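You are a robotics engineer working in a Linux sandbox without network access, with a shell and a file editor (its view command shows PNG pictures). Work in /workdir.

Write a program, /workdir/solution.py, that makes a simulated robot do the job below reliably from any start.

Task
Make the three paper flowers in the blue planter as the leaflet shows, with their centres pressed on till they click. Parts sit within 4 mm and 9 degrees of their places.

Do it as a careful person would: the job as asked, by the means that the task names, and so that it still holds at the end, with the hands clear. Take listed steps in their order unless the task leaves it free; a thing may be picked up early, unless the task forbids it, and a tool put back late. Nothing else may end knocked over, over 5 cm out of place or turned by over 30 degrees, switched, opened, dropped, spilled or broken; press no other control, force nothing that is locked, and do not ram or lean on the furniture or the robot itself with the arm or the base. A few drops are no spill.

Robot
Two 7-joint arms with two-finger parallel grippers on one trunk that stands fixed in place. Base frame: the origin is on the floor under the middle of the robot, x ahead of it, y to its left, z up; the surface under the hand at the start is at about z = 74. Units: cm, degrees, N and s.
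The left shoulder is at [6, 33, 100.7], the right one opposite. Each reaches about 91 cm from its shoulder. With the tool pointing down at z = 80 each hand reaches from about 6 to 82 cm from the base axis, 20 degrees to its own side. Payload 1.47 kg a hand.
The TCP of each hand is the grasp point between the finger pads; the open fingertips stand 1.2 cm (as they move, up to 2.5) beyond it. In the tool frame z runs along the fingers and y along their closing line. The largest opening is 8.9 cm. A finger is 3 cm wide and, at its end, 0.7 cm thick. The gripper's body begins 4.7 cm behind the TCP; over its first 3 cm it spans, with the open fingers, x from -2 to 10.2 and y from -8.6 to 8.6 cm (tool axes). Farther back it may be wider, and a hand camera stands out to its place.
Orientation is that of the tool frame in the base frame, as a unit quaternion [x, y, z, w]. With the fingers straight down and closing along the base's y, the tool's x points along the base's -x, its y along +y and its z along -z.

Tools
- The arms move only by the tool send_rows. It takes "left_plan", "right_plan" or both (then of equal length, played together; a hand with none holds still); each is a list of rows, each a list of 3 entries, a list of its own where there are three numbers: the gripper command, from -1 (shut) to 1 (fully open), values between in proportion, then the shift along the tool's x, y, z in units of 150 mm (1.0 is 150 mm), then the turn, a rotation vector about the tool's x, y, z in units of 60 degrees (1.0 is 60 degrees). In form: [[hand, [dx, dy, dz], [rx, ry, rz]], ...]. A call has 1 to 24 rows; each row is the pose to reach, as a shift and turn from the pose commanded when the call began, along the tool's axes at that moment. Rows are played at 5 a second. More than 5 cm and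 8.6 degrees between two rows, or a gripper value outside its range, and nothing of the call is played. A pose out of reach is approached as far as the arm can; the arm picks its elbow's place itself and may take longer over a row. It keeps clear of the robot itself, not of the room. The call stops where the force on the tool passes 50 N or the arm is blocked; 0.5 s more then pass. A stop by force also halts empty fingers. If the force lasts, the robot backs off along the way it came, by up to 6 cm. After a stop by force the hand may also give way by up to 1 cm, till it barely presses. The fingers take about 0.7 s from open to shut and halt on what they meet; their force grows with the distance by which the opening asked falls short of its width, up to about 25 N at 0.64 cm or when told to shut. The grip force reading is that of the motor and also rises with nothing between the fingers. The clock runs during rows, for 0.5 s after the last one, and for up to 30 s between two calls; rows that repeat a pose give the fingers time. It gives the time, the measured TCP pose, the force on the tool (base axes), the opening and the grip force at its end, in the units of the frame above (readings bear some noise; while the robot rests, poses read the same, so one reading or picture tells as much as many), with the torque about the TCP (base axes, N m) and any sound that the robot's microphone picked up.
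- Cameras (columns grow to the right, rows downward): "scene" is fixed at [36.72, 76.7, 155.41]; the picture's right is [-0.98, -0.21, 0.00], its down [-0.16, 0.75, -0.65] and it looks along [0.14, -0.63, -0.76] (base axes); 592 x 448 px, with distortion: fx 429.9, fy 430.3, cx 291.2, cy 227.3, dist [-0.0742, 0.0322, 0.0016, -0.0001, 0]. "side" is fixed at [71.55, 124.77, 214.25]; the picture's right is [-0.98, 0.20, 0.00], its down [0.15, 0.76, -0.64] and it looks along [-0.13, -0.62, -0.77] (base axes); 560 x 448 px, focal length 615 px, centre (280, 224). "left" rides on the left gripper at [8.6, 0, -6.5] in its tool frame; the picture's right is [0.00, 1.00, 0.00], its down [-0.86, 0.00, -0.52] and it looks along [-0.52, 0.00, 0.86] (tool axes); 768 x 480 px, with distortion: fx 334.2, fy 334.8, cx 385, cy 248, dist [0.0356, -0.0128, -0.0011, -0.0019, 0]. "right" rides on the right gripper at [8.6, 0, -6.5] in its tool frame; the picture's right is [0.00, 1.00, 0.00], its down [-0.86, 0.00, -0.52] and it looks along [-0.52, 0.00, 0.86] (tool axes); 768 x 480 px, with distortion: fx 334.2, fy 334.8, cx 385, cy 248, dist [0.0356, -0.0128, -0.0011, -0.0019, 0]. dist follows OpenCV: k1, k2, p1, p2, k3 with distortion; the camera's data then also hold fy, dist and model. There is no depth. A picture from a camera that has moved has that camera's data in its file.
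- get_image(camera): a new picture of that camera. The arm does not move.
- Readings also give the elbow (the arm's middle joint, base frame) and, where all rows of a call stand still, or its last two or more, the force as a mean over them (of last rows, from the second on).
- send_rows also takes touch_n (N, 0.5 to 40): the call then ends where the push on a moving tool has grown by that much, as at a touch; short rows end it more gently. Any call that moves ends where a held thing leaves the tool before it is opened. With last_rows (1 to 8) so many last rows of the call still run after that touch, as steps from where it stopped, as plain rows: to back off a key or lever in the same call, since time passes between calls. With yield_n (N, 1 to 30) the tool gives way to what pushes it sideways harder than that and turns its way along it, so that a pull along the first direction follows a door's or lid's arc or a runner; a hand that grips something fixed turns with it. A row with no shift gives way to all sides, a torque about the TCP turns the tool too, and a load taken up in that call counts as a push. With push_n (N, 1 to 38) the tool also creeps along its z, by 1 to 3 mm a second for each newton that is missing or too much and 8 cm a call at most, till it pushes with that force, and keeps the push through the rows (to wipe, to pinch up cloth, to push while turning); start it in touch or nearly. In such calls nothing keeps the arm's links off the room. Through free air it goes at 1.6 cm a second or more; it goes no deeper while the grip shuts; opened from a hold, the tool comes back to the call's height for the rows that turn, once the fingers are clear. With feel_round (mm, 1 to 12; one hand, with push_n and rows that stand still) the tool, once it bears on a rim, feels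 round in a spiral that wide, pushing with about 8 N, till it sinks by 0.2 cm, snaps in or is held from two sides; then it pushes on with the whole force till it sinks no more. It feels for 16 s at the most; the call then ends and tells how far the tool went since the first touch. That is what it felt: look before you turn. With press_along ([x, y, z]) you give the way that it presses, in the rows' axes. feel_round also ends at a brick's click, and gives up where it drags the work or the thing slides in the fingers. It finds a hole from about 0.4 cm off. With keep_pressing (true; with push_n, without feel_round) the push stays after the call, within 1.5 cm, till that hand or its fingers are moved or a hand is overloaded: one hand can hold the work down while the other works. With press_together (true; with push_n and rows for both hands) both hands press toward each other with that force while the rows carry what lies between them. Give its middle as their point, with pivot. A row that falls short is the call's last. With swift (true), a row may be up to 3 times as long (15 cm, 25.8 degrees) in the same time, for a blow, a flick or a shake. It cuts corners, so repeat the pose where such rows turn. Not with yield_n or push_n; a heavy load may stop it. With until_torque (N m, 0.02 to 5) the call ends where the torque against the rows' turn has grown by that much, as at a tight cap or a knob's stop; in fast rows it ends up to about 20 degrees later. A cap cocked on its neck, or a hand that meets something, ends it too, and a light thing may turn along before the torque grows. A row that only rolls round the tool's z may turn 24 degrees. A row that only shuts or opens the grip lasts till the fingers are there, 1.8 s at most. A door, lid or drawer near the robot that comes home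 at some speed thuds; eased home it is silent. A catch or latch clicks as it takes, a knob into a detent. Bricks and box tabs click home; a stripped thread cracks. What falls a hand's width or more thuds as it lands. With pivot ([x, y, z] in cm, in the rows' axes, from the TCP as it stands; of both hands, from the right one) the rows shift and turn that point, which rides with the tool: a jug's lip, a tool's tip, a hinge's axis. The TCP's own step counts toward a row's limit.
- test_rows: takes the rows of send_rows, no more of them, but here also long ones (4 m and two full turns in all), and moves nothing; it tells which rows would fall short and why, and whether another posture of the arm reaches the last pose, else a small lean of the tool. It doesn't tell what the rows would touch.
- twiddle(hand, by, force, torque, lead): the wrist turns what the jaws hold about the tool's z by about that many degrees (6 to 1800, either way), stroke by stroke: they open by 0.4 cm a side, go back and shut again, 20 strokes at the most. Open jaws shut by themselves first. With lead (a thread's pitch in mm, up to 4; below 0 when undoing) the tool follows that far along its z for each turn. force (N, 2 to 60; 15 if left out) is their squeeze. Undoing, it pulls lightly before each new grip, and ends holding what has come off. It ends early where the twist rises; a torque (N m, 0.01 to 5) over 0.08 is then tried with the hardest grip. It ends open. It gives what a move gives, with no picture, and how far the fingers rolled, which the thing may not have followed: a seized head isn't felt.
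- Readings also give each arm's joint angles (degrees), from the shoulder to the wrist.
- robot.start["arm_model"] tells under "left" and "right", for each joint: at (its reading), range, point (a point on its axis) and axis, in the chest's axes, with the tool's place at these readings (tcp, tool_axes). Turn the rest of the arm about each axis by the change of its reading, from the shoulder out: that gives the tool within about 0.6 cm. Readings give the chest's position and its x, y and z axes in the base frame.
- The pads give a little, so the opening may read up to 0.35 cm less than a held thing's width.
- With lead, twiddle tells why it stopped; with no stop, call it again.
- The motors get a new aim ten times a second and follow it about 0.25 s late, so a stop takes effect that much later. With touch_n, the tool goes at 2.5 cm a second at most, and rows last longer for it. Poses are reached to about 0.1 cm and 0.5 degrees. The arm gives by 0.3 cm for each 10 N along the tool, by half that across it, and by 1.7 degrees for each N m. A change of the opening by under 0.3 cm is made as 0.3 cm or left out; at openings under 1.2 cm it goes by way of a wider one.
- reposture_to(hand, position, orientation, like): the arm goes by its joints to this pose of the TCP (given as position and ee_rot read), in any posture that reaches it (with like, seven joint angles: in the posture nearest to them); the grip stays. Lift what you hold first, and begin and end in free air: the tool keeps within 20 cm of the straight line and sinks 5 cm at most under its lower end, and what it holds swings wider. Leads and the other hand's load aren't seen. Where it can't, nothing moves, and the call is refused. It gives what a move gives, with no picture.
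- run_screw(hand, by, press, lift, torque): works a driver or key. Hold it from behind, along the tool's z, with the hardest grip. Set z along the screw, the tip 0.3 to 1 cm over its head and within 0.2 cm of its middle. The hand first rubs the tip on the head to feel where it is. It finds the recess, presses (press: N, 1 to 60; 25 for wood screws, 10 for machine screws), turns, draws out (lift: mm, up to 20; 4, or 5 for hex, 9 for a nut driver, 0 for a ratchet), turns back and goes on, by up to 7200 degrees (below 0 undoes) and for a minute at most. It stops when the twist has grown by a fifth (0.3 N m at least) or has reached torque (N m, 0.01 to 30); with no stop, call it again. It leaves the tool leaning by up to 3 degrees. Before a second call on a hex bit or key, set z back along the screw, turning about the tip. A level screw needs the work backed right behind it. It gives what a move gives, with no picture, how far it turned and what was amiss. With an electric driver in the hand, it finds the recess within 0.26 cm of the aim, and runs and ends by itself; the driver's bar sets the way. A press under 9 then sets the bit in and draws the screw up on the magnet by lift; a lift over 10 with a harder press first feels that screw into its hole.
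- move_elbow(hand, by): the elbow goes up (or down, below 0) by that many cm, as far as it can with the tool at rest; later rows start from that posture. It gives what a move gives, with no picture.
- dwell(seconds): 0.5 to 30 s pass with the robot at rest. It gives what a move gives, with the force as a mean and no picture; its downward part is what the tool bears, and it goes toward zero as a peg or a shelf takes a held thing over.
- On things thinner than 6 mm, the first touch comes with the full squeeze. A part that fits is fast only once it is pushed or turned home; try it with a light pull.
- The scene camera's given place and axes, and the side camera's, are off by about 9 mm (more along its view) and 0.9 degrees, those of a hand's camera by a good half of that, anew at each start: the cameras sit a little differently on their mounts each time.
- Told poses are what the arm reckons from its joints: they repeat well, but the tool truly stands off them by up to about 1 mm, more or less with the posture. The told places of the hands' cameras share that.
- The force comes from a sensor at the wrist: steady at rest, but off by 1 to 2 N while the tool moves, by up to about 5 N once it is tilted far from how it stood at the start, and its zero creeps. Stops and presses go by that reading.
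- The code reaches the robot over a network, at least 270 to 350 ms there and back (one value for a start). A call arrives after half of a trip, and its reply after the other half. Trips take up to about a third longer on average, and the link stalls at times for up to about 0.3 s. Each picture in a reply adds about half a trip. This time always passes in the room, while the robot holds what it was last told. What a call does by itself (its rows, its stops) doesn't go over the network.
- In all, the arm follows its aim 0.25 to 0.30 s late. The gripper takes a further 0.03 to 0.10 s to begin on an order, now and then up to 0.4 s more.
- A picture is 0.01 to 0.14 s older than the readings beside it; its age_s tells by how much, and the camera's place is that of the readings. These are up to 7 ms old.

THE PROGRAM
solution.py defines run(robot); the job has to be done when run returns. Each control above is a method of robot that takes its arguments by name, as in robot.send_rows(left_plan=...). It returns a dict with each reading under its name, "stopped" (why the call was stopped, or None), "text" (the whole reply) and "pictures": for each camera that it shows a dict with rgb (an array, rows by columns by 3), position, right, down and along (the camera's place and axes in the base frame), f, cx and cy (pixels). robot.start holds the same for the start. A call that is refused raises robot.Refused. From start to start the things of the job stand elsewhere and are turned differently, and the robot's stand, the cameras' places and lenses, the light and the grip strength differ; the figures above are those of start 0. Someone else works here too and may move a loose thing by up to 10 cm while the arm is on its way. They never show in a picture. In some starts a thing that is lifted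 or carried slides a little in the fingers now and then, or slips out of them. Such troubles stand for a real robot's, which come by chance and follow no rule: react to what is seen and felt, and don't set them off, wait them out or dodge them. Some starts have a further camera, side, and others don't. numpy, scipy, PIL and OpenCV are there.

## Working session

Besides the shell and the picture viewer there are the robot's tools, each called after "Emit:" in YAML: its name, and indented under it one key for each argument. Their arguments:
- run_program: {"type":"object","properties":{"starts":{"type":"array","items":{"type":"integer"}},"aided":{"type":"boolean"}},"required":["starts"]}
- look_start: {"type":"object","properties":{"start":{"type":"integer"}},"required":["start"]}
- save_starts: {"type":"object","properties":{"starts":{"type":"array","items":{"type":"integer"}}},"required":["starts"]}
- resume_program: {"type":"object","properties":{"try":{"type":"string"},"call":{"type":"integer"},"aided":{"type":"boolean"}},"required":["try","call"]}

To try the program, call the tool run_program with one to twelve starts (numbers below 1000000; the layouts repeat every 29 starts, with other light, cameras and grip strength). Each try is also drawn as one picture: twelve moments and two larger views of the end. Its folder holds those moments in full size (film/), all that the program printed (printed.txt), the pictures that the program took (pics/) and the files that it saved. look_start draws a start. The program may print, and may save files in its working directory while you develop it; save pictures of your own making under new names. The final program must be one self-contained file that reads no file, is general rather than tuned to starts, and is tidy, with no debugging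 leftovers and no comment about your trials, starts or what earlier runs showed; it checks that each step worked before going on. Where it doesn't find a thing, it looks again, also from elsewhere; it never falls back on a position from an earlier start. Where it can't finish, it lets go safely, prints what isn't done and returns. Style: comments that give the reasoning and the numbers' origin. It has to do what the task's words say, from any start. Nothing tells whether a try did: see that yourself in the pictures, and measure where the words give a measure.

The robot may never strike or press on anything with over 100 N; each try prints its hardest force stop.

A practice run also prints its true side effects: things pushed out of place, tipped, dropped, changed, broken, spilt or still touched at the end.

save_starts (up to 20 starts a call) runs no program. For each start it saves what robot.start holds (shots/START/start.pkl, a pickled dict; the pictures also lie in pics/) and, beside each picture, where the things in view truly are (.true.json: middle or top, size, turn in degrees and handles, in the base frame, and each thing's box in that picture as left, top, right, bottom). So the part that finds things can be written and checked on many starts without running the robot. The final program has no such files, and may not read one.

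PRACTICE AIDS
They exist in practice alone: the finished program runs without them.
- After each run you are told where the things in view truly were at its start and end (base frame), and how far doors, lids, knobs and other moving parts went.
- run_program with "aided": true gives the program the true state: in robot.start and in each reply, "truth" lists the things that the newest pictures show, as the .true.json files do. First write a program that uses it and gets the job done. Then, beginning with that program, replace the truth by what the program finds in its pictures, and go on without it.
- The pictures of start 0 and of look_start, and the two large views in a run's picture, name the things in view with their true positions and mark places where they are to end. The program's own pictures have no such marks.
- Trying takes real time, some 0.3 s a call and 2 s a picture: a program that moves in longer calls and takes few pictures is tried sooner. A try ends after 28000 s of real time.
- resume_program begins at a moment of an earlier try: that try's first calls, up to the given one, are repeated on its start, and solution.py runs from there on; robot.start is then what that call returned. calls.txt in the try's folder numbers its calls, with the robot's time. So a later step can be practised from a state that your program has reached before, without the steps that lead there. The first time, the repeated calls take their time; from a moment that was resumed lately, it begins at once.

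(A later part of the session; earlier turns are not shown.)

```bash
cd /workdir/w; cat src/f_bench.py
```

```text
# ---------------------------------------------------------------- the table and what is on it

KIT = {(SHORT, "green"): 2, (TALL, "green"): 1, (LEAF, "green"): 3, (LARGE, "pink"): 2, (LARGE, "purple"): 1,
       (SMALL, "white"): 2, (SMALL, "orange"): 1, (CENTRE, "yellow"): 3}

# How far a thing may be from where it is expected: along its x, y, z, and about them.
ROUGH = np.array([1, 1, 1, 25, 25, 25.0])
LOOSE = np.array([0.5, 0.5, 0.3, 5, 5, 10.0])
STANDING = np.array([0.5, 0.5, 0.05, 0.5, 0.5, 1.0])
LEVEL = np.array([0.7, 0.7, 0.5, 0.1, 0.1, 10.0])
MISFIT = 0.3   # right poses leave a tenth or so of the silhouette unexplained, wrong ones over a third


def aimed(point, axes, sight):
    """The tool pose with these axes that has a point at this place in its camera's frame."""
    return frame(point - axes @ apply(CAMERA_IN_TOOL, sight), axes)


class Bench:
    """What is known of the table, and the means to look at it."""

    def __init__(self, robot):
        readings = dict(robot.start)
        self.arms = [Arm(robot, name, readings) for name in ("right", "left")]
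        self.planter = Thing(PLANTER, "blue", np.eye(4))
        self.things = []
        # Until the table has been seen, the hands stay higher than a stem in its socket.
        self.room = grid(np.arange(48, 100, 3.0), np.arange(-70, 70, 3.0), [TABLE + 19]).reshape(-1, 3)

    def other(self, arm):
        return self.arms[arm is self.arms[0]]

    def home(self, arm):
        """High in front of its own shoulder, out of the other arm's way."""
        return frame((arm.shoulder[0] + 26, arm.shoulder[1] + 2 * arm.side, TABLE + 28), leaning(180, 0))

    def cloud(self, arm, without=(), parked=True):
        """Everything that this arm must not touch, with the other arm at home or where it is now."""
        other = self.other(arm)
        return np.vstack([self.room, arm_cloud(other, other.solve(self.home(other)) if parked else other.joints)]
                         + [thing.cloud for thing in self.things if thing is not arm.load and thing not in without])

    def forget(self, thing):
        self.things.remove(thing)

    def dropped(self, arm):
        """Whether the load is gone: the fingers are told to shut, and do so only then."""
        if arm.load is None or arm.gap > 0.25:
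            return False
        print(f"The {arm.load} slipped from the fingers.")
        self.forget(arm.load)
        arm.load = None
        return True

    def check_grip(self, arm):
        if self.dropped(arm):
            raise Trouble("the hand is empty")

    def park(self, arm):
        if norm(arm.pose - self.home(arm)) > 1:
            if not Route(arm, self.cloud(arm, parked=False)).follow(self.home(arm)):
                raise Trouble(f"no way home for the {arm.name} arm")

    def reach(self, arm, goal):
        """Bring an arm to a pose, by way of its home if need be; False if there is no way."""
        self.park(self.other(arm))
        route, home = Route(arm, self.cloud(arm)), self.home(arm)
        there = route.follow(goal)
        if not there and route.plan(goal, (home, arm.solve(home))):
            self.park(arm)
            there = route.follow(goal)
        self.check_grip(arm)
        return there

    def travel(self, arm, goal):
        if not self.reach(arm, goal):
            raise Trouble(f"no free way for the {arm.name} arm")

    def visit(self, arm, choices):
        """For each list of poses, take a picture from the first one that the arm can get to."""
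        route, views = Route(arm, self.cloud(arm)), []
        for poses in choices:
            if any(route.roomy(pose, ROOMY) and self.reach(arm, pose) for pose in poses):
                views.append(arm.look())
        return views

    def far_side(self, arm, point):
        """The yaw that puts the camera on the side away from the shoulder, the middle of the wrist's range."""
        return heading(point - arm.shoulder) + 180

    def overview(self, arm, shift=0):
        """Pictures straight down from 38 cm, each 85 cm wide, over this arm's half of the table.
        The last is from home: it shows the near edge, which the fingers hide in the others."""
        points = [np.array([x + shift, (y + shift) * arm.side, TABLE + 27])
                  for x, y in ((48, 8), (72, 14), (70, 38), (54, 46), (46, 30))]
        return self.visit(arm, [[frame(point + lift * UP, leaning(self.far_side(arm, point), pitch))
                                 for lift in (0, 4) for pitch in (-35, -25, -45)] for point in points] + [[self.home(arm)]])

    def circle_planter(self, arm):
        """Seven pictures of the planter's holes, with the hand turned in as different ways as it can be."""
        route, top = Route(arm, self.cloud(arm)), self.hole(0)
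        poses = []
        for turn, pitch in itertools.product(range(-135, 136, 15), (-55, -30, -5)):
            axes = leaning(self.far_side(arm, top) + turn, pitch)
            choices = (aimed(top, axes, (0, -0.2 * distance, distance)) for distance in (27, 31, 35, 39))
            poses += [(turn, pose) for pose in itertools.islice((p for p in choices if route.roomy(p, ROOMY)), 1)]
        chosen = poses[:1]
        while len(chosen) < min(7, len(poses)):
            chosen.append(max(poses, key=lambda new: min(norm(new[1][:3, :3] - old[:3, :3]) for _, old in chosen)))
        return self.visit(arm, [[pose] for _, pose in sorted(chosen, key=lambda choice: choice[0])])

    def viewpoints(self, arm, thing, axes):
        """Two tool poses with these axes from which a thing shows well from different sides; or none.
        They are 17 cm from it if there is room, as from there the least of it is hidden."""
        route, marks = Route(arm, self.cloud(arm)), apply(thing.pose, thing.kind.marks)
        options = []
        for distance in (17, 20, 24, 28, 33):
            for sight in circle(0.38 * distance, distance, 12):
                pose = aimed(marks.mean(0), axes, sight)
                view = arm.view.imagined(pose)
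                shown = view.sample(view.unhidden(self.hiders(thing, view)), view.project(marks)[None]).mean()
                if shown > 0.6 and route.roomy(pose, 1.3):
                    options.append((shown - 0.02 * distance, sight / distance, pose))
            if sum(worth > 0.9 - 0.02 * distance for worth, *_ in options) > 4:
                break
        pairs = [(a[0] + b[0] + min(norm(a[1] - b[1]), 0.7), a[2], b[2])
                 for a, b in itertools.combinations(options, 2) if norm(a[1] - b[1]) > 0.3]
        return max(pairs, key=lambda pair: pair[0], default=())[1:]

    def stereo(self, arm, thing, axes):
        """Two pictures of a thing from above. The hand is turned as it will be for the work if that
        can be done, as the errors of that posture then cancel."""
        yaw = heading(axes[:, 1]) - 90
        for turn, pitch in itertools.product((0, 35, -35, 70, -70, 120, -120, 180), (-35, -15)):
            poses = sorted(self.viewpoints(arm, thing, leaning(yaw + turn, pitch)), key=lambda pose: norm(pose - arm.pose))
            views = [arm.look() for pose in poses if self.reach(arm, pose)]
            if len(views) == 2:
                return views
        raise Trouble(f"no place from which the {arm.name} arm can look at the {thing}")

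    def hole(self, along):
        return apply(self.planter.pose, (along, 0, PLANTER.height))

    def measure_table_colour(self, arm, views):
        points = grid(np.arange(30, 75.0), np.arange(-45, 45.0), [TABLE])[:, :, 0]
        tones = np.vstack([chroma(view.sample(view.rgb, view.project(points)))
                           [view.sample(view.unhidden(), view.project(points)) > 0] for view in views])
        middle = np.median(tones, axis=0)
        table = (norm(tones[:, :2] - middle[:2], axis=1) < 0.15) & (np.abs(tones[:, 2] - middle[2] + 0.2) < 0.4)
        arm.table_colour = np.median(tones[table], axis=0) * np.float32([1, 1, 1, 0])

    def calibrate(self, arm, views):
        """Bundle adjustment of the camera's seat and the planter's place on the holes seen from all round."""
        for _ in range(2):   # the second pass finds the holes that the first, rough seat missed
            found = [(view, along, find_hole(view, self.hole(along))) for view in views for along in HOLES]
            found = [(view, along, view.project(point)) for view, along, point in found if point is not None]
            if len(found) < 10:
                return False
            before = self.planter.pose

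            def residual(values):
                arm.mount = frame(values[:3], rotation(values[3:6]))
                arm.offset = UP * values[6]
                self.planter.pose = before @ frame((*values[7:9], 0)) @ spin(values[9])
                misses = [view.project(self.hole(along)) - pixel for view, along, pixel in found]
                return np.concatenate([*misses, values[:6] * 0.4])   # the seat is off by some 6 mm and 0.6 degrees

            result = least_squares(residual, np.zeros(10), loss="soft_l1", f_scale=0.5)
            misses = residual(result.x)[:-6]
        arm.trust(arm.look())
        return np.percentile(np.abs(misses), 85) < 0.8

    def hiders(self, thing, view):
        """The shapes (kind, pose) that may stand before a thing in a view, or be mistaken for it."""
        return [(other.shape, view.tool @ view.hold if other is view.load else other.pose)
                for other in self.things if other is not thing
                and (other is view.load or other.colour == thing.colour
                     or other.top > thing.top + 0.4 and thing is not view.load)]

    def patches(self, thing, views, margin=0.6, cell=0.06):
        return [Patch(view, thing.shape, thing.colour, thing.pose, self.hiders(thing, view), margin, cell)
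                for view in views]

    def best_patches(self, thing, views, count=4, **options):
        """The cut-outs of the views that show the thing wholly and from near."""
        views = [view for view in views if np.all(np.abs(view.project(thing.middle) - view.centre) < view.size / 2)]
        patches = self.patches(thing, views, **options)
        worth = []
        for patch in patches:
            drawn = patch.draw(thing.pose)
            seen = (patch.seen * patch.weight * cv2.dilate(drawn, disc(0.6 / patch.cell))).sum()
            shown = min((drawn * patch.weight).sum(), 1.3 * seen) / (drawn.sum() + 1)
            worth.append(shown ** 3 / norm(patch.view.camera[:3, 3] - thing.middle) * (shown > 0.4))
        return [patches[i] for i in np.argsort(worth)[::-1][:count] if worth[i] > 0]

    def make_out(self, thing, views):
        """Find how a roughly placed part lies: flat, askew on some edge, on its side or upside down."""
        kind = thing.kind
        patches = self.best_patches(thing, views, margin=1.6, cell=0.1)
        if len(patches) < 2:
            return False
        middle = frame(thing.middle) @ spin(heading(thing.pose[:, 0]))
        turns = [(0, 0, 0), (180, 0, 0)]
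        if kind is CENTRE:   # its outline tells too little of a tilt, so it is only tried in the ways it can rest
            ways = [(turn, LEVEL) for turn in turns]
            ways += [(turn_of(spin(yaw)[:3, :3] @ rotation([90, 0, 0])), LEVEL * [1, 1, 1, 1, 1, 3]) for yaw in range(0, 360, 60)]
        else:
            turns += [(25, 0, 0), (-25, 0, 0), (0, 25, 0), (0, -25, 0)] + [(90, 0, 0), (-90, 0, 0)] * (kind is LEAF)
            ways = [(turn, ROUGH) for turn in turns]
        fits = [fit(patches, kind, middle @ frame(axes=rotation(turn)) @ frame(-kind.middle), spread, joint=middle)
                for turn, spread in ways]
        # Most parts stand upright, so another way of lying has to fit clearly better.
        thing.pose = min(fits, key=lambda found: found[1] * (1 if found[0][2, 2] > 0.7 else 1.15))[0]
        return self.locate(thing, [patch.view for patch in patches])

    def refine(self, thing, views, spread, joint=None):
        """Fit a thing to these views; if it is not there, leave it as it was and return False."""
        before = thing.pose
        for margin, cell in ((1.5, 0.12), (0.6, 0.06)):
            patches = self.patches(thing, views, margin, cell)
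            thing.pose = fit(patches, thing.kind, before, spread, thing.pose, joint)[0]
        thing.misfit = misfit(patches, thing.pose)
        if thing.misfit > MISFIT:
            thing.pose = before
        return thing.misfit <= MISFIT

    def locate(self, thing, views):
        """Refine the pose of a part that rests on the table."""
        spread = LEVEL if thing.kind is CENTRE else STANDING if thing.sunk else LOOSE
        return self.refine(thing, views, spread, frame(thing.middle))

    def find_planter(self, views):
        top = PLANTER.above(PLANTER.height)
        for pose in Map.matches(Map(views, TABLE + PLANTER.height).share("blue"), top, 0.3, 1):
            self.planter.pose = pose
            return True
        return False

    def shapes(self):
        return [(thing.shape, thing.pose) for thing in self.things if all(thing is not arm.load for arm in self.arms)]

    def find_stems(self, views):
        """Standing stems are the thin columns that are green at every height."""
        green = np.mean([Map(views, TABLE + z, self.shapes()).share("green") for z in (4.5, 6.5, 8.5, 10.5)], axis=0)
        for pose in Map.matches(green, Kind("shaft", [circle(0.45, 0)]), 0.4, 5):
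            stem = Thing(TALL, "green", shifted(pose, UP * BOARD))
            stem.sunk = SOCKET_HEIGHT
            patches = self.best_patches(stem, views, 5, margin=1.0, cell=0.1)
            if len(patches) < 2:
                continue
            fits = []
            for kind in STEMS:
                for patch in patches:
                    patch.shape = kind.above(stem.sunk)
                fits.append((*fit(patches, kind, stem.pose, STANDING), kind))
            stem.pose, _, stem.kind = min(fits, key=lambda found: found[1])
            if self.missing(stem.kind, "green") and self.locate(stem, [patch.view for patch in patches]):
                self.things += [stem, Thing(SOCKET, "wood", frame(stem.pose[:3, 3]))]

    def missing(self, kind, colour):
        return KIT[kind, colour] - sum(thing.kind is kind and thing.colour == colour for thing in self.things)

    def find_parts(self, views):
        """Add the parts that these views show and that are not yet known."""
        if any(self.missing(kind, "green") for kind in STEMS):
            self.find_stems(views)
        level = Map(views, TABLE + 1.2, self.shapes())
        bare = Map.bare(views, TABLE + BOARD / 2)
        for kind, colour in KIT:
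            if kind in STEMS or not self.missing(kind, colour):
                continue
            for pose in Map.matches(level.share(colour), kind, 0.25, self.missing(kind, colour) + 3):
                # A part lies on wood, unlike the flowers printed on the leaflet.
                around = np.abs(norm(Map.XY - pose[:2, 3], axis=-1) - kind.span - 1.5) < 1
                thing = Thing(kind, colour, shifted(pose, UP * BOARD / 2))
                if self.missing(kind, colour) and bare[around].mean() > 0.5 and self.make_out(thing, views):
                    self.things.append(thing)

    def map_room(self, views):
        """Carve away the space through which some view saw the table. What remains, and is no part
        of the job, is furniture or wall: the leaflet, the tin, the basket, and whatever they hide."""
        levels = np.arange(0.5, 30, 2.5)
        solid = np.array([~Map.bare(views, TABLE + z) for z in levels])
        for thing in self.things:
            solid[0] &= ~Map.footprint(thing.kind, thing.pose, 3.0 if thing is self.planter else 1.5)
        solid[0] = ndimage.binary_opening(solid[0], disc(1.5 / Map.CELL)) & (Map.XY[..., 0] > 33)
        solid[0] = ndimage.binary_closing(np.pad(solid[0], 9, "edge"), disc(2 / Map.CELL))[9:-9, 9:-9]
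        columns = np.cumprod(solid, axis=0)[:, ::5, ::5] > 0
        columns = np.concatenate([columns[:1], columns, *[columns[-1:]] * 12])   # walls go on upwards
        skin = columns & ~ndimage.binary_erosion(columns, border_value=1)
        layer, i, j = np.nonzero(skin)
        self.room = np.column_stack([Map.XY[::5, ::5][i, j], TABLE + levels[0] + 2.5 * layer])

    def survey(self):
        """Look over the table, calibrate both cameras, and find the parts and the furniture."""
        views = {arm: [arm.view] + self.overview(arm) for arm in self.arms}
        for arm in self.arms:
            self.measure_table_colour(arm, views[arm])
        for arm in self.arms[::-1]:
            for attempt in range(3):
                if self.find_planter(views[arm]):
                    views[arm] += self.circle_planter(arm)
                    if self.calibrate(arm, views[arm]):
                        break
                views[arm] = self.overview(arm, 3 * attempt - 3)
            else:
                raise Trouble(f"the {arm.name} camera does not show the planter's holes")
        self.things = [self.planter]
        views = sum(views.values(), [])
        self.find_parts(views)
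        for arm in self.arms:
            if any(self.missing(*part) for part in KIT):
                views += self.overview(arm, 5)
                self.find_parts(views)
        self.map_room(views)

    def search(self, kind, colour):
        """Look over the table for a part whose place is not known, from somewhere else each time."""
        views = []
        for shift, arm in itertools.product((0, 5, -5), self.arms[::-1] if kind in (*STEMS, LARGE) else self.arms):
            if not self.missing(kind, colour):
                return
            views += self.overview(arm, shift)
            self.find_parts(views)
```

```bash
cd /workdir/w; cat src/g_grasp.py src/h_job.py
```

```text
# ---------------------------------------------------------------- grasps

# The leaflet's steps, each with the parts for the holes in the order of HOLES.
STEPS = [[(SHORT, "green"), (SHORT, "green"), (TALL, "green")], [(LEAF, "green")] * 3,
         [(LARGE, "pink"), (LARGE, "pink"), (LARGE, "purple")],
         [(SMALL, "white"), (SMALL, "white"), (SMALL, "orange")], [(CENTRE, "yellow")] * 3]
# In the leaflet the leaves point 35 degrees left of the planter's length, and one petal of each ring along it.
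YAW = {LEAF: 35.0}
# Where the hubs come to rest, over the top of the green shaft.
STACK = {LARGE: 0.0, SMALL: 1.15, CENTRE: 2.5}
# The pads' corners go this far over a hub's foot: as low as the petals let them.
PINCH = {LEAF: 0.35, LARGE: 0.5, SMALL: 0.65, CENTRE: 0.35}
STEM_GRIP = 4.4          # below the tip, so that the pads bear on the shaft
PITCHES = (-55, 25)      # on the table, beyond these the hand's back or its camera would touch
SNUG = 0.9               # the least clearance for slow, straight moves
ASKEW = 10.0             # a part tilted by more is laid flat before it is mounted

# berth is the tool's axes at the flower, or None if the part is only to be laid down again.
Grasp = collections.namedtuple("Grasp", "cost arm yaw pitch berth")


def opening_for(kind):
    """Petals rise outwards, so the fingers get deepest on a ring if they only just pass its hub."""
    return 2 * kind.radius + (0.6 if kind.folds else 1.9 if kind in STEMS else 1.1)


def hover(kind):
    """How high over its way in a part is brought before it is looked at. A stem may have slid 4 cm on the way."""
    return 4.5 if kind in STEMS else 2.5


def waist(kind):
    """The point of a part's axis that is held."""
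    return UP * (kind.height - STEM_GRIP if kind in STEMS else 0.8)


def grasp_pose(thing, yaw, pitch):
    """A standing stem is held with the middle of the pads, all else with their lowest corners."""
    kind, axes = thing.kind, leaning(yaw, pitch)
    point = apply(thing.pose, waist(kind))
    if kind in STEMS and thing.tilt < 45:
        return frame(point - axes @ (0, 0, 0.6), axes)
    floor = max(apply(thing.pose, kind.points)[:, 2].min(), TABLE)
    if thing.tilt < 45:
        point[2] = max(point[2] - 0.8 + PINCH[kind], floor + 0.35)
        return frame(point - axes @ (1.3 * np.clip(pitch / 20, -1, 1), 0, 2.5), axes)
    # A part that is to be turned over is held as far from the corner as the table allows,
    # or else the other corner would stand out below it afterwards.
    corner = max(0, 1.5 - (point[2] - floor - 0.3) / max(np.sin(np.radians(abs(pitch))), 0.1))
    return frame(point - axes @ (corner * np.sign(pitch), 0, 2.3), axes)


def squared(kind, hold):
    """A part's pose in the tool once the jaws have centred it and set its axis square to them."""
    axis = hold[:3, 2]
    about = np.cross(axis, axis * [1, 0, 1])
    axes = rotation(about / (norm(about) + 1e-9) * angle_between(axis, axis * [1, 0, 1])) @ hold[:3, :3]
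    return frame(apply(hold, waist(kind)) * [1, 0, 1] - axes @ waist(kind), axes)


def lean(hold):
    """The pitch of the hand at which the part in it is upright."""
    return -np.degrees(np.arctan2(hold[0, 2], -hold[2, 2]))


def resting_pitch(hold):
    """The pitch at which to set a part down, and how far that leaves it from upright. A part that is
    let go within 30 degrees of upright falls on its foot; else it is turned as far as the hand can."""
    pitch = np.clip(lean(hold), *PITCHES)
    return pitch, abs(lean(hold) - pitch)


def awkwardness(thing, pose, pitch):
    """How badly a grasp suits the part's shape; None if it cannot work."""
    kind, closing = thing.kind, pose[:3, 1] @ thing.pose[:3, :3]
    skew = np.degrees(np.arcsin(min(abs(closing[2]), 1)))
    if skew > 20:
        return None
    cost = skew / 6 + 3 * sum(abs(pose[:3, 1] @ failed[:, 1]) > 0.9 for failed in thing.failed)
    if kind in (LEAF, SMALL):   # between two petals the fingers get deeper
        cost += (1 + np.cos(np.radians(kind.folds * heading(closing)))) * (1.2 if kind is LEAF else 0.5)
    best = -22 if kind in STEMS else -37 * (thing.tilt < 45)
    return cost + abs((lean(inverse(pose) @ thing.pose) if thing.tilt < 45 else pitch / 3) - best) / 12


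class Planner(Bench):
    """Chooses the arm and the hand's turn for taking a part and for putting it in its place."""

    def flower(self, along):
        """What is mounted over a hole, from the stem up."""
        return sorted((thing for thing in self.things if thing.flower == along), key=lambda thing: thing.pose[2, 3])

    def seat(self, kind, along):
        """The pose of a part in the finished flower, if the stem stands upright."""
        stem = STEPS[0][HOLES.index(along)][0]
        height = 0 if kind in STEMS else COLLAR if kind is LEAF else stem.height - TIP + STACK[kind]
        return self.planter.pose @ frame((along, 0, PLANTER.height - HOLE_DEPTH + height)) @ spin(YAW.get(kind, 0))

    def way_in(self, kind, along):
        """How far a part goes down from where it enters to its seat."""
        stem = STEPS[0][HOLES.index(along)][0]
        return HOLE_DEPTH if kind in STEMS else self.seat(stem, along)[2, 3] + stem.height - self.seat(kind, along)[2, 3]

    def strain(self, arm, poses, gap, cloud, mate=None, load=None):
        """The cost of working at these poses, which grows as room, reach and the wrist's turn run out."""
        room = np.inf
        for pose in poses:
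            joints = arm.solve(pose)
            if joints is None:
                return np.inf
            room = min(room, clearance(arm, pose, joints, gap, cloud, mate, load))
            if room < SNUG:
                return np.inf
        return 1.5 * max(0, 3 - room) + (joints[6] / 110) ** 2 + max(0, 45 - joints[3]) / 20

    def berths(self, arm, thing, hold, along):
        """The ways (cost, the part's pose) in which an arm can put the part that it holds so on its seat."""
        kind, mates = thing.kind, [mate for mate in self.flower(along) if mate is not thing]
        cloud = self.cloud(arm, [thing, *mates] + [self.planter] * (kind in STEMS))
        mate = np.vstack([mate.cloud for mate in mates] + [self.planter.cloud])
        for turn in np.arange(0, 360, 360 / (kind.folds or 18)):
            seat = self.seat(kind, along) @ spin(turn)
            poses = [shifted(seat, UP * rise) @ inverse(hold) for rise in np.linspace(0, self.way_in(kind, along) + hover(kind) + 0.5, 3)]
            cost = self.strain(arm, poses, opening_for(kind), cloud, mate, (kind, hold))
            if cost < np.inf:
                yield cost, seat

    def mates(self, thing):
        """The points of a part, and of the flower that it is on."""
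        return np.vstack([mate.cloud for mate in (self.flower(thing.flower) if thing.flower is not None else [thing])])

    def headroom(self, thing, pose):
        """How far the tool must rise from a grasp for its fingertips to pass 3 cm over the part or its flower."""
        return self.mates(thing)[:, 2].max() + 3.0 - apply(pose, (0, 0, 2.5))[2]

    def grasps(self, thing, arms=None, extra=()):
        """The feasible grasps (cost, arm, yaw, pitch), cheapest first. extra are further things to keep clear of."""
        kind, found = thing.kind, []
        pitches = (-55, -45, -30, 0, 15, 25) if thing.tilt > 45 else (-30, -20, -8) if kind in STEMS else (-55, -46, -38, -25, -8, 15)
        mate = self.mates(thing)
        for arm in arms or self.arms:
            cloud = self.cloud(arm, self.flower(thing.flower) if thing.flower is not None else [thing])
            cloud = np.vstack([cloud] + [other.cloud for other in extra])
            for yaw, pitch in itertools.product(range(0, 360, 15), pitches):
                pose = grasp_pose(thing, yaw, pitch)
                cost = awkwardness(thing, pose, pitch)
                if cost is not None:
                    over = shifted(pose, UP * (self.headroom(thing, pose) + 2))
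                    cost += self.strain(arm, [pose, over], opening_for(kind), cloud, mate)
                    found += [(cost, arm, yaw, pitch)] * bool(cost < np.inf)
        return sorted(found, key=lambda grasp: grasp[0])

    def ready(self, thing):
        """Whether a part lies so that it can be held well enough for mounting."""
        if thing.kind is CENTRE:   # one that is askew shows it by resting neither on the table nor on a board
            return thing.tilt < ASKEW and abs(abs(thing.pose[2, 3] - TABLE - BOARD / 2) - BOARD / 2) < 0.22
        return thing.kind in STEMS or thing.tilt < ASKEW

    def choose(self, thing, along, arms=None):
        """The best grasp: one in which the part can go to its seat, or else one in which it can be laid down better."""
        best, detour = Grasp(np.inf, None, 0, 0, None), 8.0
        for cost, arm, yaw, pitch in self.grasps(thing, arms):
            if cost >= best.cost:
                break
            hold = squared(thing.kind, inverse(grasp_pose(thing, yaw, pitch)) @ thing.pose)
            options = [(detour + resting_pitch(hold)[1] / 3, None)] * (thing.kind not in STEMS)
            if along is not None and self.ready(thing) and (thing.kind in STEMS or -50 < lean(hold) < -20):
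                options += [(more, (seat @ inverse(hold))[:3, :3]) for more, seat in self.berths(arm, thing, hold, along)]
            for more, berth in options:
                if cost + more < best.cost:
                    best = Grasp(cost + more, arm, yaw, pitch, berth)
        if best.arm is None:
            raise Trouble(f"no way to take hold of the {thing}")
        return best

    def clearing(self, arm):
        """The tool pose at which to lay the load down: on the bare strip of table before the boards,
        which both arms reach from all sides, and as far from other things as may be."""
        thing, hold = arm.load, arm.hold
        pitch = resting_pitch(hold)[0]
        ends = np.vstack([apply(hold, thing.kind.points), corners(*finger_boxes(arm.gap)[0])])
        cloud, options = self.cloud(arm), []
        for spot in grid([35.0, 38.0], np.arange(-24, 25, 4.0), [TABLE]).reshape(-1, 3):
            free = norm(cloud[cloud[:, 2] < TABLE + 20, :2] - spot[:2], axis=1).min()
            for yaw in range(0, 360, 30) if free > thing.kind.span + 2 else ():
                axes = leaning(yaw, pitch)
                pose = frame(spot - axes @ apply(hold, thing.kind.middle) * [1, 1, 0] - (ends @ axes[2]).min() * UP, axes)
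                cost = self.strain(arm, [pose, shifted(pose, 6 * UP)], opening_for(thing.kind), cloud, load=(thing.kind, hold))
                options.append((cost + max(0, 14 - free) + abs(spot[1]) / 15 + norm(spot - thing.middle) / 20, pose))
        cost, pose = min(options, key=lambda option: option[0], default=(np.inf, None))
        if cost == np.inf:
            raise Trouble(f"no room to lay down the {thing}")
        return pose


# ---------------------------------------------------------------- the job

# How far a part in the fingers may be off: along the jaws, across them and along its axis, and about these.
FIRM = np.array([0.1, 0.08, 0.04, 0.2, 0.3, 3.0])
SLID = np.array([0.5, 0.3, 0.3, 1, 6, 16.0])
PLANTED = np.array([0.15, 0.15, 0.15, 2, 2, 6.0])   # a stem may lean in its hole by 2.6 degrees
# From this depth on a part is past the last rim that it can land on, and falls home if it is let go.
THREADED = {SHORT: 0.7, TALL: 0.7, LEAF: TIP + 0.7, LARGE: 0.7, SMALL: 0.7, CENTRE: 0.3}
TOUCH = 3.0
# Where to try when a part lands on a rim: a sunflower spiral, as a bore takes its stem from only 0.6 mm off.
PECKS = [apply(spin(137.5 * i), (0.05 * np.sqrt(i), 0, 0)) for i in range(15)]


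class Job(Planner):

    def check_hold(self, arm):
        """See that the load is still in the fingers, and measure how it sits there. One picture tells
        little of a tilt, so the part counts as sitting as it was grasped unless it has plainly slid."""
        self.check_grip(arm)
        thing, view = arm.load, arm.look()
        believed, jaws = view.tool @ arm.grasped, view.tool[:3, 1]
        across = np.cross(jaws, believed[:3, 2]) / norm(np.cross(jaws, believed[:3, 2]))
        axes = np.column_stack([across, np.cross(believed[:3, 2], across), believed[:3, 2]])
        joint = frame(apply(believed, waist(thing.kind)), axes)
        # A stem can slide a long way through the fingers, down to its tip.
        slides = range(6) if thing.kind in STEMS else () if thing.kind is CENTRE else (0,)
        guesses = [(0, FIRM)] + [(slid, SLID) for slid in slides]
        best = np.inf
        for slid, spread in guesses:
            thing.pose = believed @ frame(-UP * slid)
            if best > 0.05 and self.refine(thing, [view], spread, joint) and thing.misfit < best - 0.05:
                best, arm.hold = thing.misfit, inverse(view.tool) @ thing.pose
                arm.grasped = arm.grasped if spread is FIRM else arm.hold
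        thing.pose = arm.pose @ arm.hold
        if best == np.inf:
            raise Trouble(f"the {thing} is not seen in the fingers")

    def rise(self, arm, height, step=1.0):
        """Go straight up, as far as the arm reaches."""
        for part in (1, 0.75, 0.5, 0.25):
            if arm.solve(shifted(arm.pose, UP * height * part)) is not None:
                return arm.move(shifted(arm.pose, UP * height * part), step)

    def let_go(self, arm, height):
        thing, arm.load = arm.load, None
        arm.grip(opening_for(thing.kind))
        self.rise(arm, height)

    def take(self, thing, arm, yaw, pitch):
        """Go down on a part that has just been located, and shut the fingers on it."""
        kind, pose = thing.kind, grasp_pose(thing, yaw, pitch)
        over = self.headroom(thing, pose)
        self.travel(arm, shifted(pose, UP * over))
        before = thing.middle
        if not self.refine(thing, [arm.look()], np.array([0.3, 0.3, 0.02, 0.3, 0.3, 1.0]), frame(before)) \
                or norm(thing.middle - before) > 0.5:
            raise Trouble(f"the {thing} is no longer where it was")
        pose = grasp_pose(thing, yaw, pitch)
        arm.move(shifted(pose, UP * (over - 0.5)))
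        if not arm.line(shifted(pose, UP * 1.3), 0.4, touch_n=TOUCH)["stopped"]:
            arm.line(pose, 0.1, touch_n=2.0)
        # The pads must overlap the hub by 3 mm at least.
        if arm.pose[2, 3] - pose[2, 3] < (1.0 if kind in STEMS else kind.height - PINCH[kind] - 0.3):
            arm.grip(0)
            if abs(arm.gap - 2 * kind.radius) < 0.3:
                arm.load = thing
                arm.hold = arm.grasped = squared(kind, inverse(arm.pose) @ thing.pose)
                return
            arm.grip(opening_for(kind))
        arm.move(shifted(pose, UP * over), 1.0)
        raise Trouble(f"the fingers did not get hold of the {thing}")

    def fetch(self, thing, along, grasp):
        """Look closely at a part and pick it up. Returns the grasp that was used."""
        try:
            for _ in range(3):
                before, planned = thing.pose, grasp
                grasp.arm.grip(opening_for(thing.kind))
                views = self.stereo(grasp.arm, thing, leaning(grasp.yaw, 0))
                if not self.locate(thing, views):
                    self.forget(thing)
                    self.find_parts(views)
                    raise Trouble(f"the {thing} is no longer where it was")
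                grasp = self.choose(thing, along, [grasp.arm] if norm(thing.pose - before) < 0.5 else None)
                if grasp.arm is planned.arm and abs(wrap(grasp.yaw - planned.yaw)) < 50:
                    break
            self.take(thing, grasp.arm, grasp.yaw, grasp.pitch)
        except Trouble:
            thing.failed.append(leaning(grasp.yaw, grasp.pitch))
            raise
        sunk, thing.sunk, thing.failed = thing.sunk, 0.0, []
        self.rise(grasp.arm, sunk + 3.0, 0.6)
        self.check_hold(grasp.arm)
        return grasp

    def lay_down(self, arm):
        """Put the load on the table by touch, as it may hang lower than it is thought to."""
        thing, pose = arm.load, self.clearing(arm)
        self.travel(arm, shifted(pose, 5 * UP))
        if not arm.line(shifted(pose, 1.2 * UP), 0.3, touch_n=TOUCH)["stopped"]:
            arm.line(shifted(pose, -0.3 * UP), 0.1, touch_n=2.0)
        self.let_go(arm, 7)
        views = self.stereo(arm, thing, pose[:3, :3])
        if not self.make_out(thing, views):
            self.forget(thing)
            self.find_parts(views)

    def pivot(self, along):
        """The point about which a stem leans in its hole."""
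        return self.hole(along) - UP * HOLE_DEPTH / 2

    def measure(self, thing, views):
        """Fit a mounted part, on its seat or else at the height where it was last known."""
        before, seat, fits = thing.pose, self.seat(thing.kind, thing.flower), []
        for height in [seat[2, 3]] + [before[2, 3]] * bool(before[2, 3] > seat[2, 3] + 0.5):
            thing.pose = frame((*seat[:2, 3], height)) @ spin(heading(before[:, 0]))
            if self.refine(thing, views, PLANTED, frame(self.pivot(thing.flower))):
                fits.append((thing.misfit, thing.pose))
        thing.pose = min(fits, key=lambda found: found[0])[1] if fits else before
        return bool(fits)

    def find_way_in(self, arm, along, axes):
        """Measure a flower as it stands. Returns the point where the next part enters, and the stem's direction."""
        flower, hole = self.flower(along), self.hole(along)
        if not flower:
            views = self.stereo(arm, Thing(HOLE, "dark", frame(hole)), axes)
            found = [find_hole(view, hole) for view in views]
            if all(point is not None for point in found):
                return np.mean(found, axis=0), UP
            raise Trouble("the hole is not where it was")
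        stem = flower[0]
        top = stem if flower[-1].kind is LEAF else flower[-1]
        views = self.stereo(arm, top, axes)
        if not self.measure(top, views):
            raise Trouble(f"the {top} is not where it was")
        axis = stem.pose[:3, 2] if top is stem else top.middle - self.pivot(along)
        axis = axis / norm(axis)
        height = self.seat(stem.kind, along)[2, 3] + stem.kind.height
        return top.middle + axis * (height - top.middle[2]), axis

    def slide(self, arm, start, axis, depth):
        """Lower the load along the stem's axis, gently where it may land. Returns how far below start it got."""
        def gone():
            return (start[:3, 3] - arm.load.pose[:3, 3]) @ axis

        # It may land as it enters, on the shoulder below the tip, and on its seat.
        stages = [(0.5, 0.1, TOUCH), (depth - 0.7, 0.3, TOUCH), (depth + 0.3, 0.1, TOUCH)]
        if arm.load.kind is LEAF:   # a firmer push takes it over the shoulder's very edge
            stages[1:1] = [(TIP - 0.5, 0.3, TOUCH), (TIP + 0.8, 0.1, 2 * TOUCH)]
        arm.move(shifted(start, -axis * gone()) @ inverse(arm.hold), 0.3)
        for end, step, force in stages:
            if end > gone() + 0.05 and arm.line(shifted(start, -axis * end) @ inverse(arm.hold), step, touch_n=force)["stopped"]:
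                break
        self.check_grip(arm)
        return gone()

    def insert(self, arm, start, axis, depth):
        """Feel the load down to its seat. Where it lands short, lift it a little and try beside."""
        for offset in PECKS:
            if self.slide(arm, shifted(start, offset), axis, depth) > THREADED[arm.load.kind]:
                return True
            arm.move(shifted(arm.pose, 0.4 * axis), 0.2)
        arm.move(shifted(start, 2.5 * axis) @ inverse(arm.hold), 0.6)
        return False

    def mount(self, arm, along, known):
        """Bring the load over its flower, slide it on, and let go. False if it cannot be done in this hold.
        known is the way in, if this arm has measured it already."""
        thing, depth = arm.load, self.way_in(arm.load.kind, along)
        for way in (known, None):
            berths = list(self.berths(arm, thing, arm.hold, along))
            if not berths:
                return False
            seat = min(berths, key=lambda berth: berth[0])[1]
            entry, axis = way or self.find_way_in(arm, along, (seat @ inverse(arm.hold))[:3, :3])
            start = frame(entry, tipped(axis) @ seat[:3, :3])
            self.travel(arm, shifted(start, hover(thing.kind) * axis) @ inverse(arm.hold))
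            self.check_hold(arm)
            arm.move(shifted(start, 0.8 * axis) @ inverse(arm.hold), 0.5)
            self.check_hold(arm)
            arm.clicked = False
            if self.insert(arm, start, axis, depth):
                thing.flower, thing.clicked = along, arm.clicked
                thing.sunk = HOLE_DEPTH * (thing.kind in STEMS)
                self.let_go(arm, self.headroom(thing, arm.pose))
                return True
        return False

    def errors(self, thing):
        """How far a mounted part is over its seat, beside its stem, and turned from its place."""
        seat = self.seat(thing.kind, thing.flower)
        turn = wrap(heading(thing.pose[:, 0]) - heading(seat[:, 0]), 360 / thing.kind.folds) if thing.kind.folds else 0
        return thing.pose[2, 3] - seat[2, 3], norm(thing.pose[:2, 3] - seat[:2, 3]), turn

    def inspect(self, arm, thing):
        """Look at a part that has been let go on its flower."""
        views = self.stereo(arm, thing, arm.pose[:3, :3])
        if not self.measure(thing, views):
            self.forget(thing)
            raise Trouble(f"the {thing} is not on its flower")

    def add(self, kind, colour, along):
        """Add one part to a flower, whatever it takes. Returns whether it is there."""
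        for _ in range(8):
            try:
                self.unload()
                self.search(kind, colour)
                loose = self.loose(kind, colour)
                if not loose:
                    return False
                thing = min(loose, key=lambda thing: len(thing.failed) * 15 + thing.middle[0])
                # The flower is measured first, while nothing in the fingers hides it.
                planned = self.choose(thing, along)
                ways = {} if planned.berth is None else {planned.arm: self.find_way_in(planned.arm, along, planned.berth)}
                grasp = self.fetch(thing, along, planned)
                if grasp.berth is not None and self.mount(grasp.arm, along, ways.get(grasp.arm)):
                    self.inspect(grasp.arm, thing)
                    return True
            except Trouble as trouble:
                print(f"Trying again: {trouble}.")
        return False

    def unload(self):
        for arm in self.arms:
            if arm.load and not self.dropped(arm):
                self.lay_down(arm)

    def loose(self, kind, colour):
        return [thing for thing in self.things if thing.kind is kind and thing.colour == colour and thing.flower is None]

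    def press(self, along):
        """Push a centre straight down with the shut fingertips, harder step by step, till it clicks."""
        centre = self.flower(along)[-1]
        top = apply(centre.pose, UP * CENTRE.height) + UP * fingertip(0)
        options = []
        for arm, yaw in itertools.product(self.arms, range(0, 360, 15)):
            pose = frame(top, leaning(yaw, 0))
            cost = self.strain(arm, [pose, shifted(pose, 4 * UP)], 0, self.cloud(arm, self.flower(along)))
            options.append((cost + norm(top - arm.shoulder) / 30 + (norm(arm.pose - self.home(arm)) < 1), arm, pose))
        cost, arm, pose = min(options, key=lambda option: option[0])
        if cost == np.inf:
            raise Trouble("no room to press the centre")
        arm.grip(0)
        self.travel(arm, shifted(pose, 3 * UP))
        arm.look()
        arm.move(shifted(pose, 0.8 * UP))
        arm.clicked = False
        if arm.line(shifted(pose, -0.6 * UP), 0.1, touch_n=2.0)["stopped"]:
            for force in (7, 12, 17, 22, 27, 32, 38):
                # The arm gives sideways under the push, which would lean the stem; each step takes that back.
                arm.send([shifted(arm.pose, (top - arm.pose[:3, 3]) * [1, 1, 0])] * 8, push_n=force)
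                if arm.clicked:
                    break
        centre.clicked = arm.clicked
        arm.move(shifted(pose, 4 * UP), 0.5)

    def make_flowers(self):
        self.survey()
        for number, step in enumerate(STEPS):
            for along, part in zip(HOLES, step):
                if len(self.flower(along)) == number:
                    self.add(*part, along)
        for along in HOLES:
            if len(self.flower(along)) == len(STEPS) and not self.flower(along)[-1].clicked:
                self.press(along)


def run(robot):
    job = Job(robot)
    try:
        job.make_flowers()
    except Trouble as trouble:
        print(f"Giving up: {trouble}.")
    for arm in job.arms:
        job.park(arm)
```

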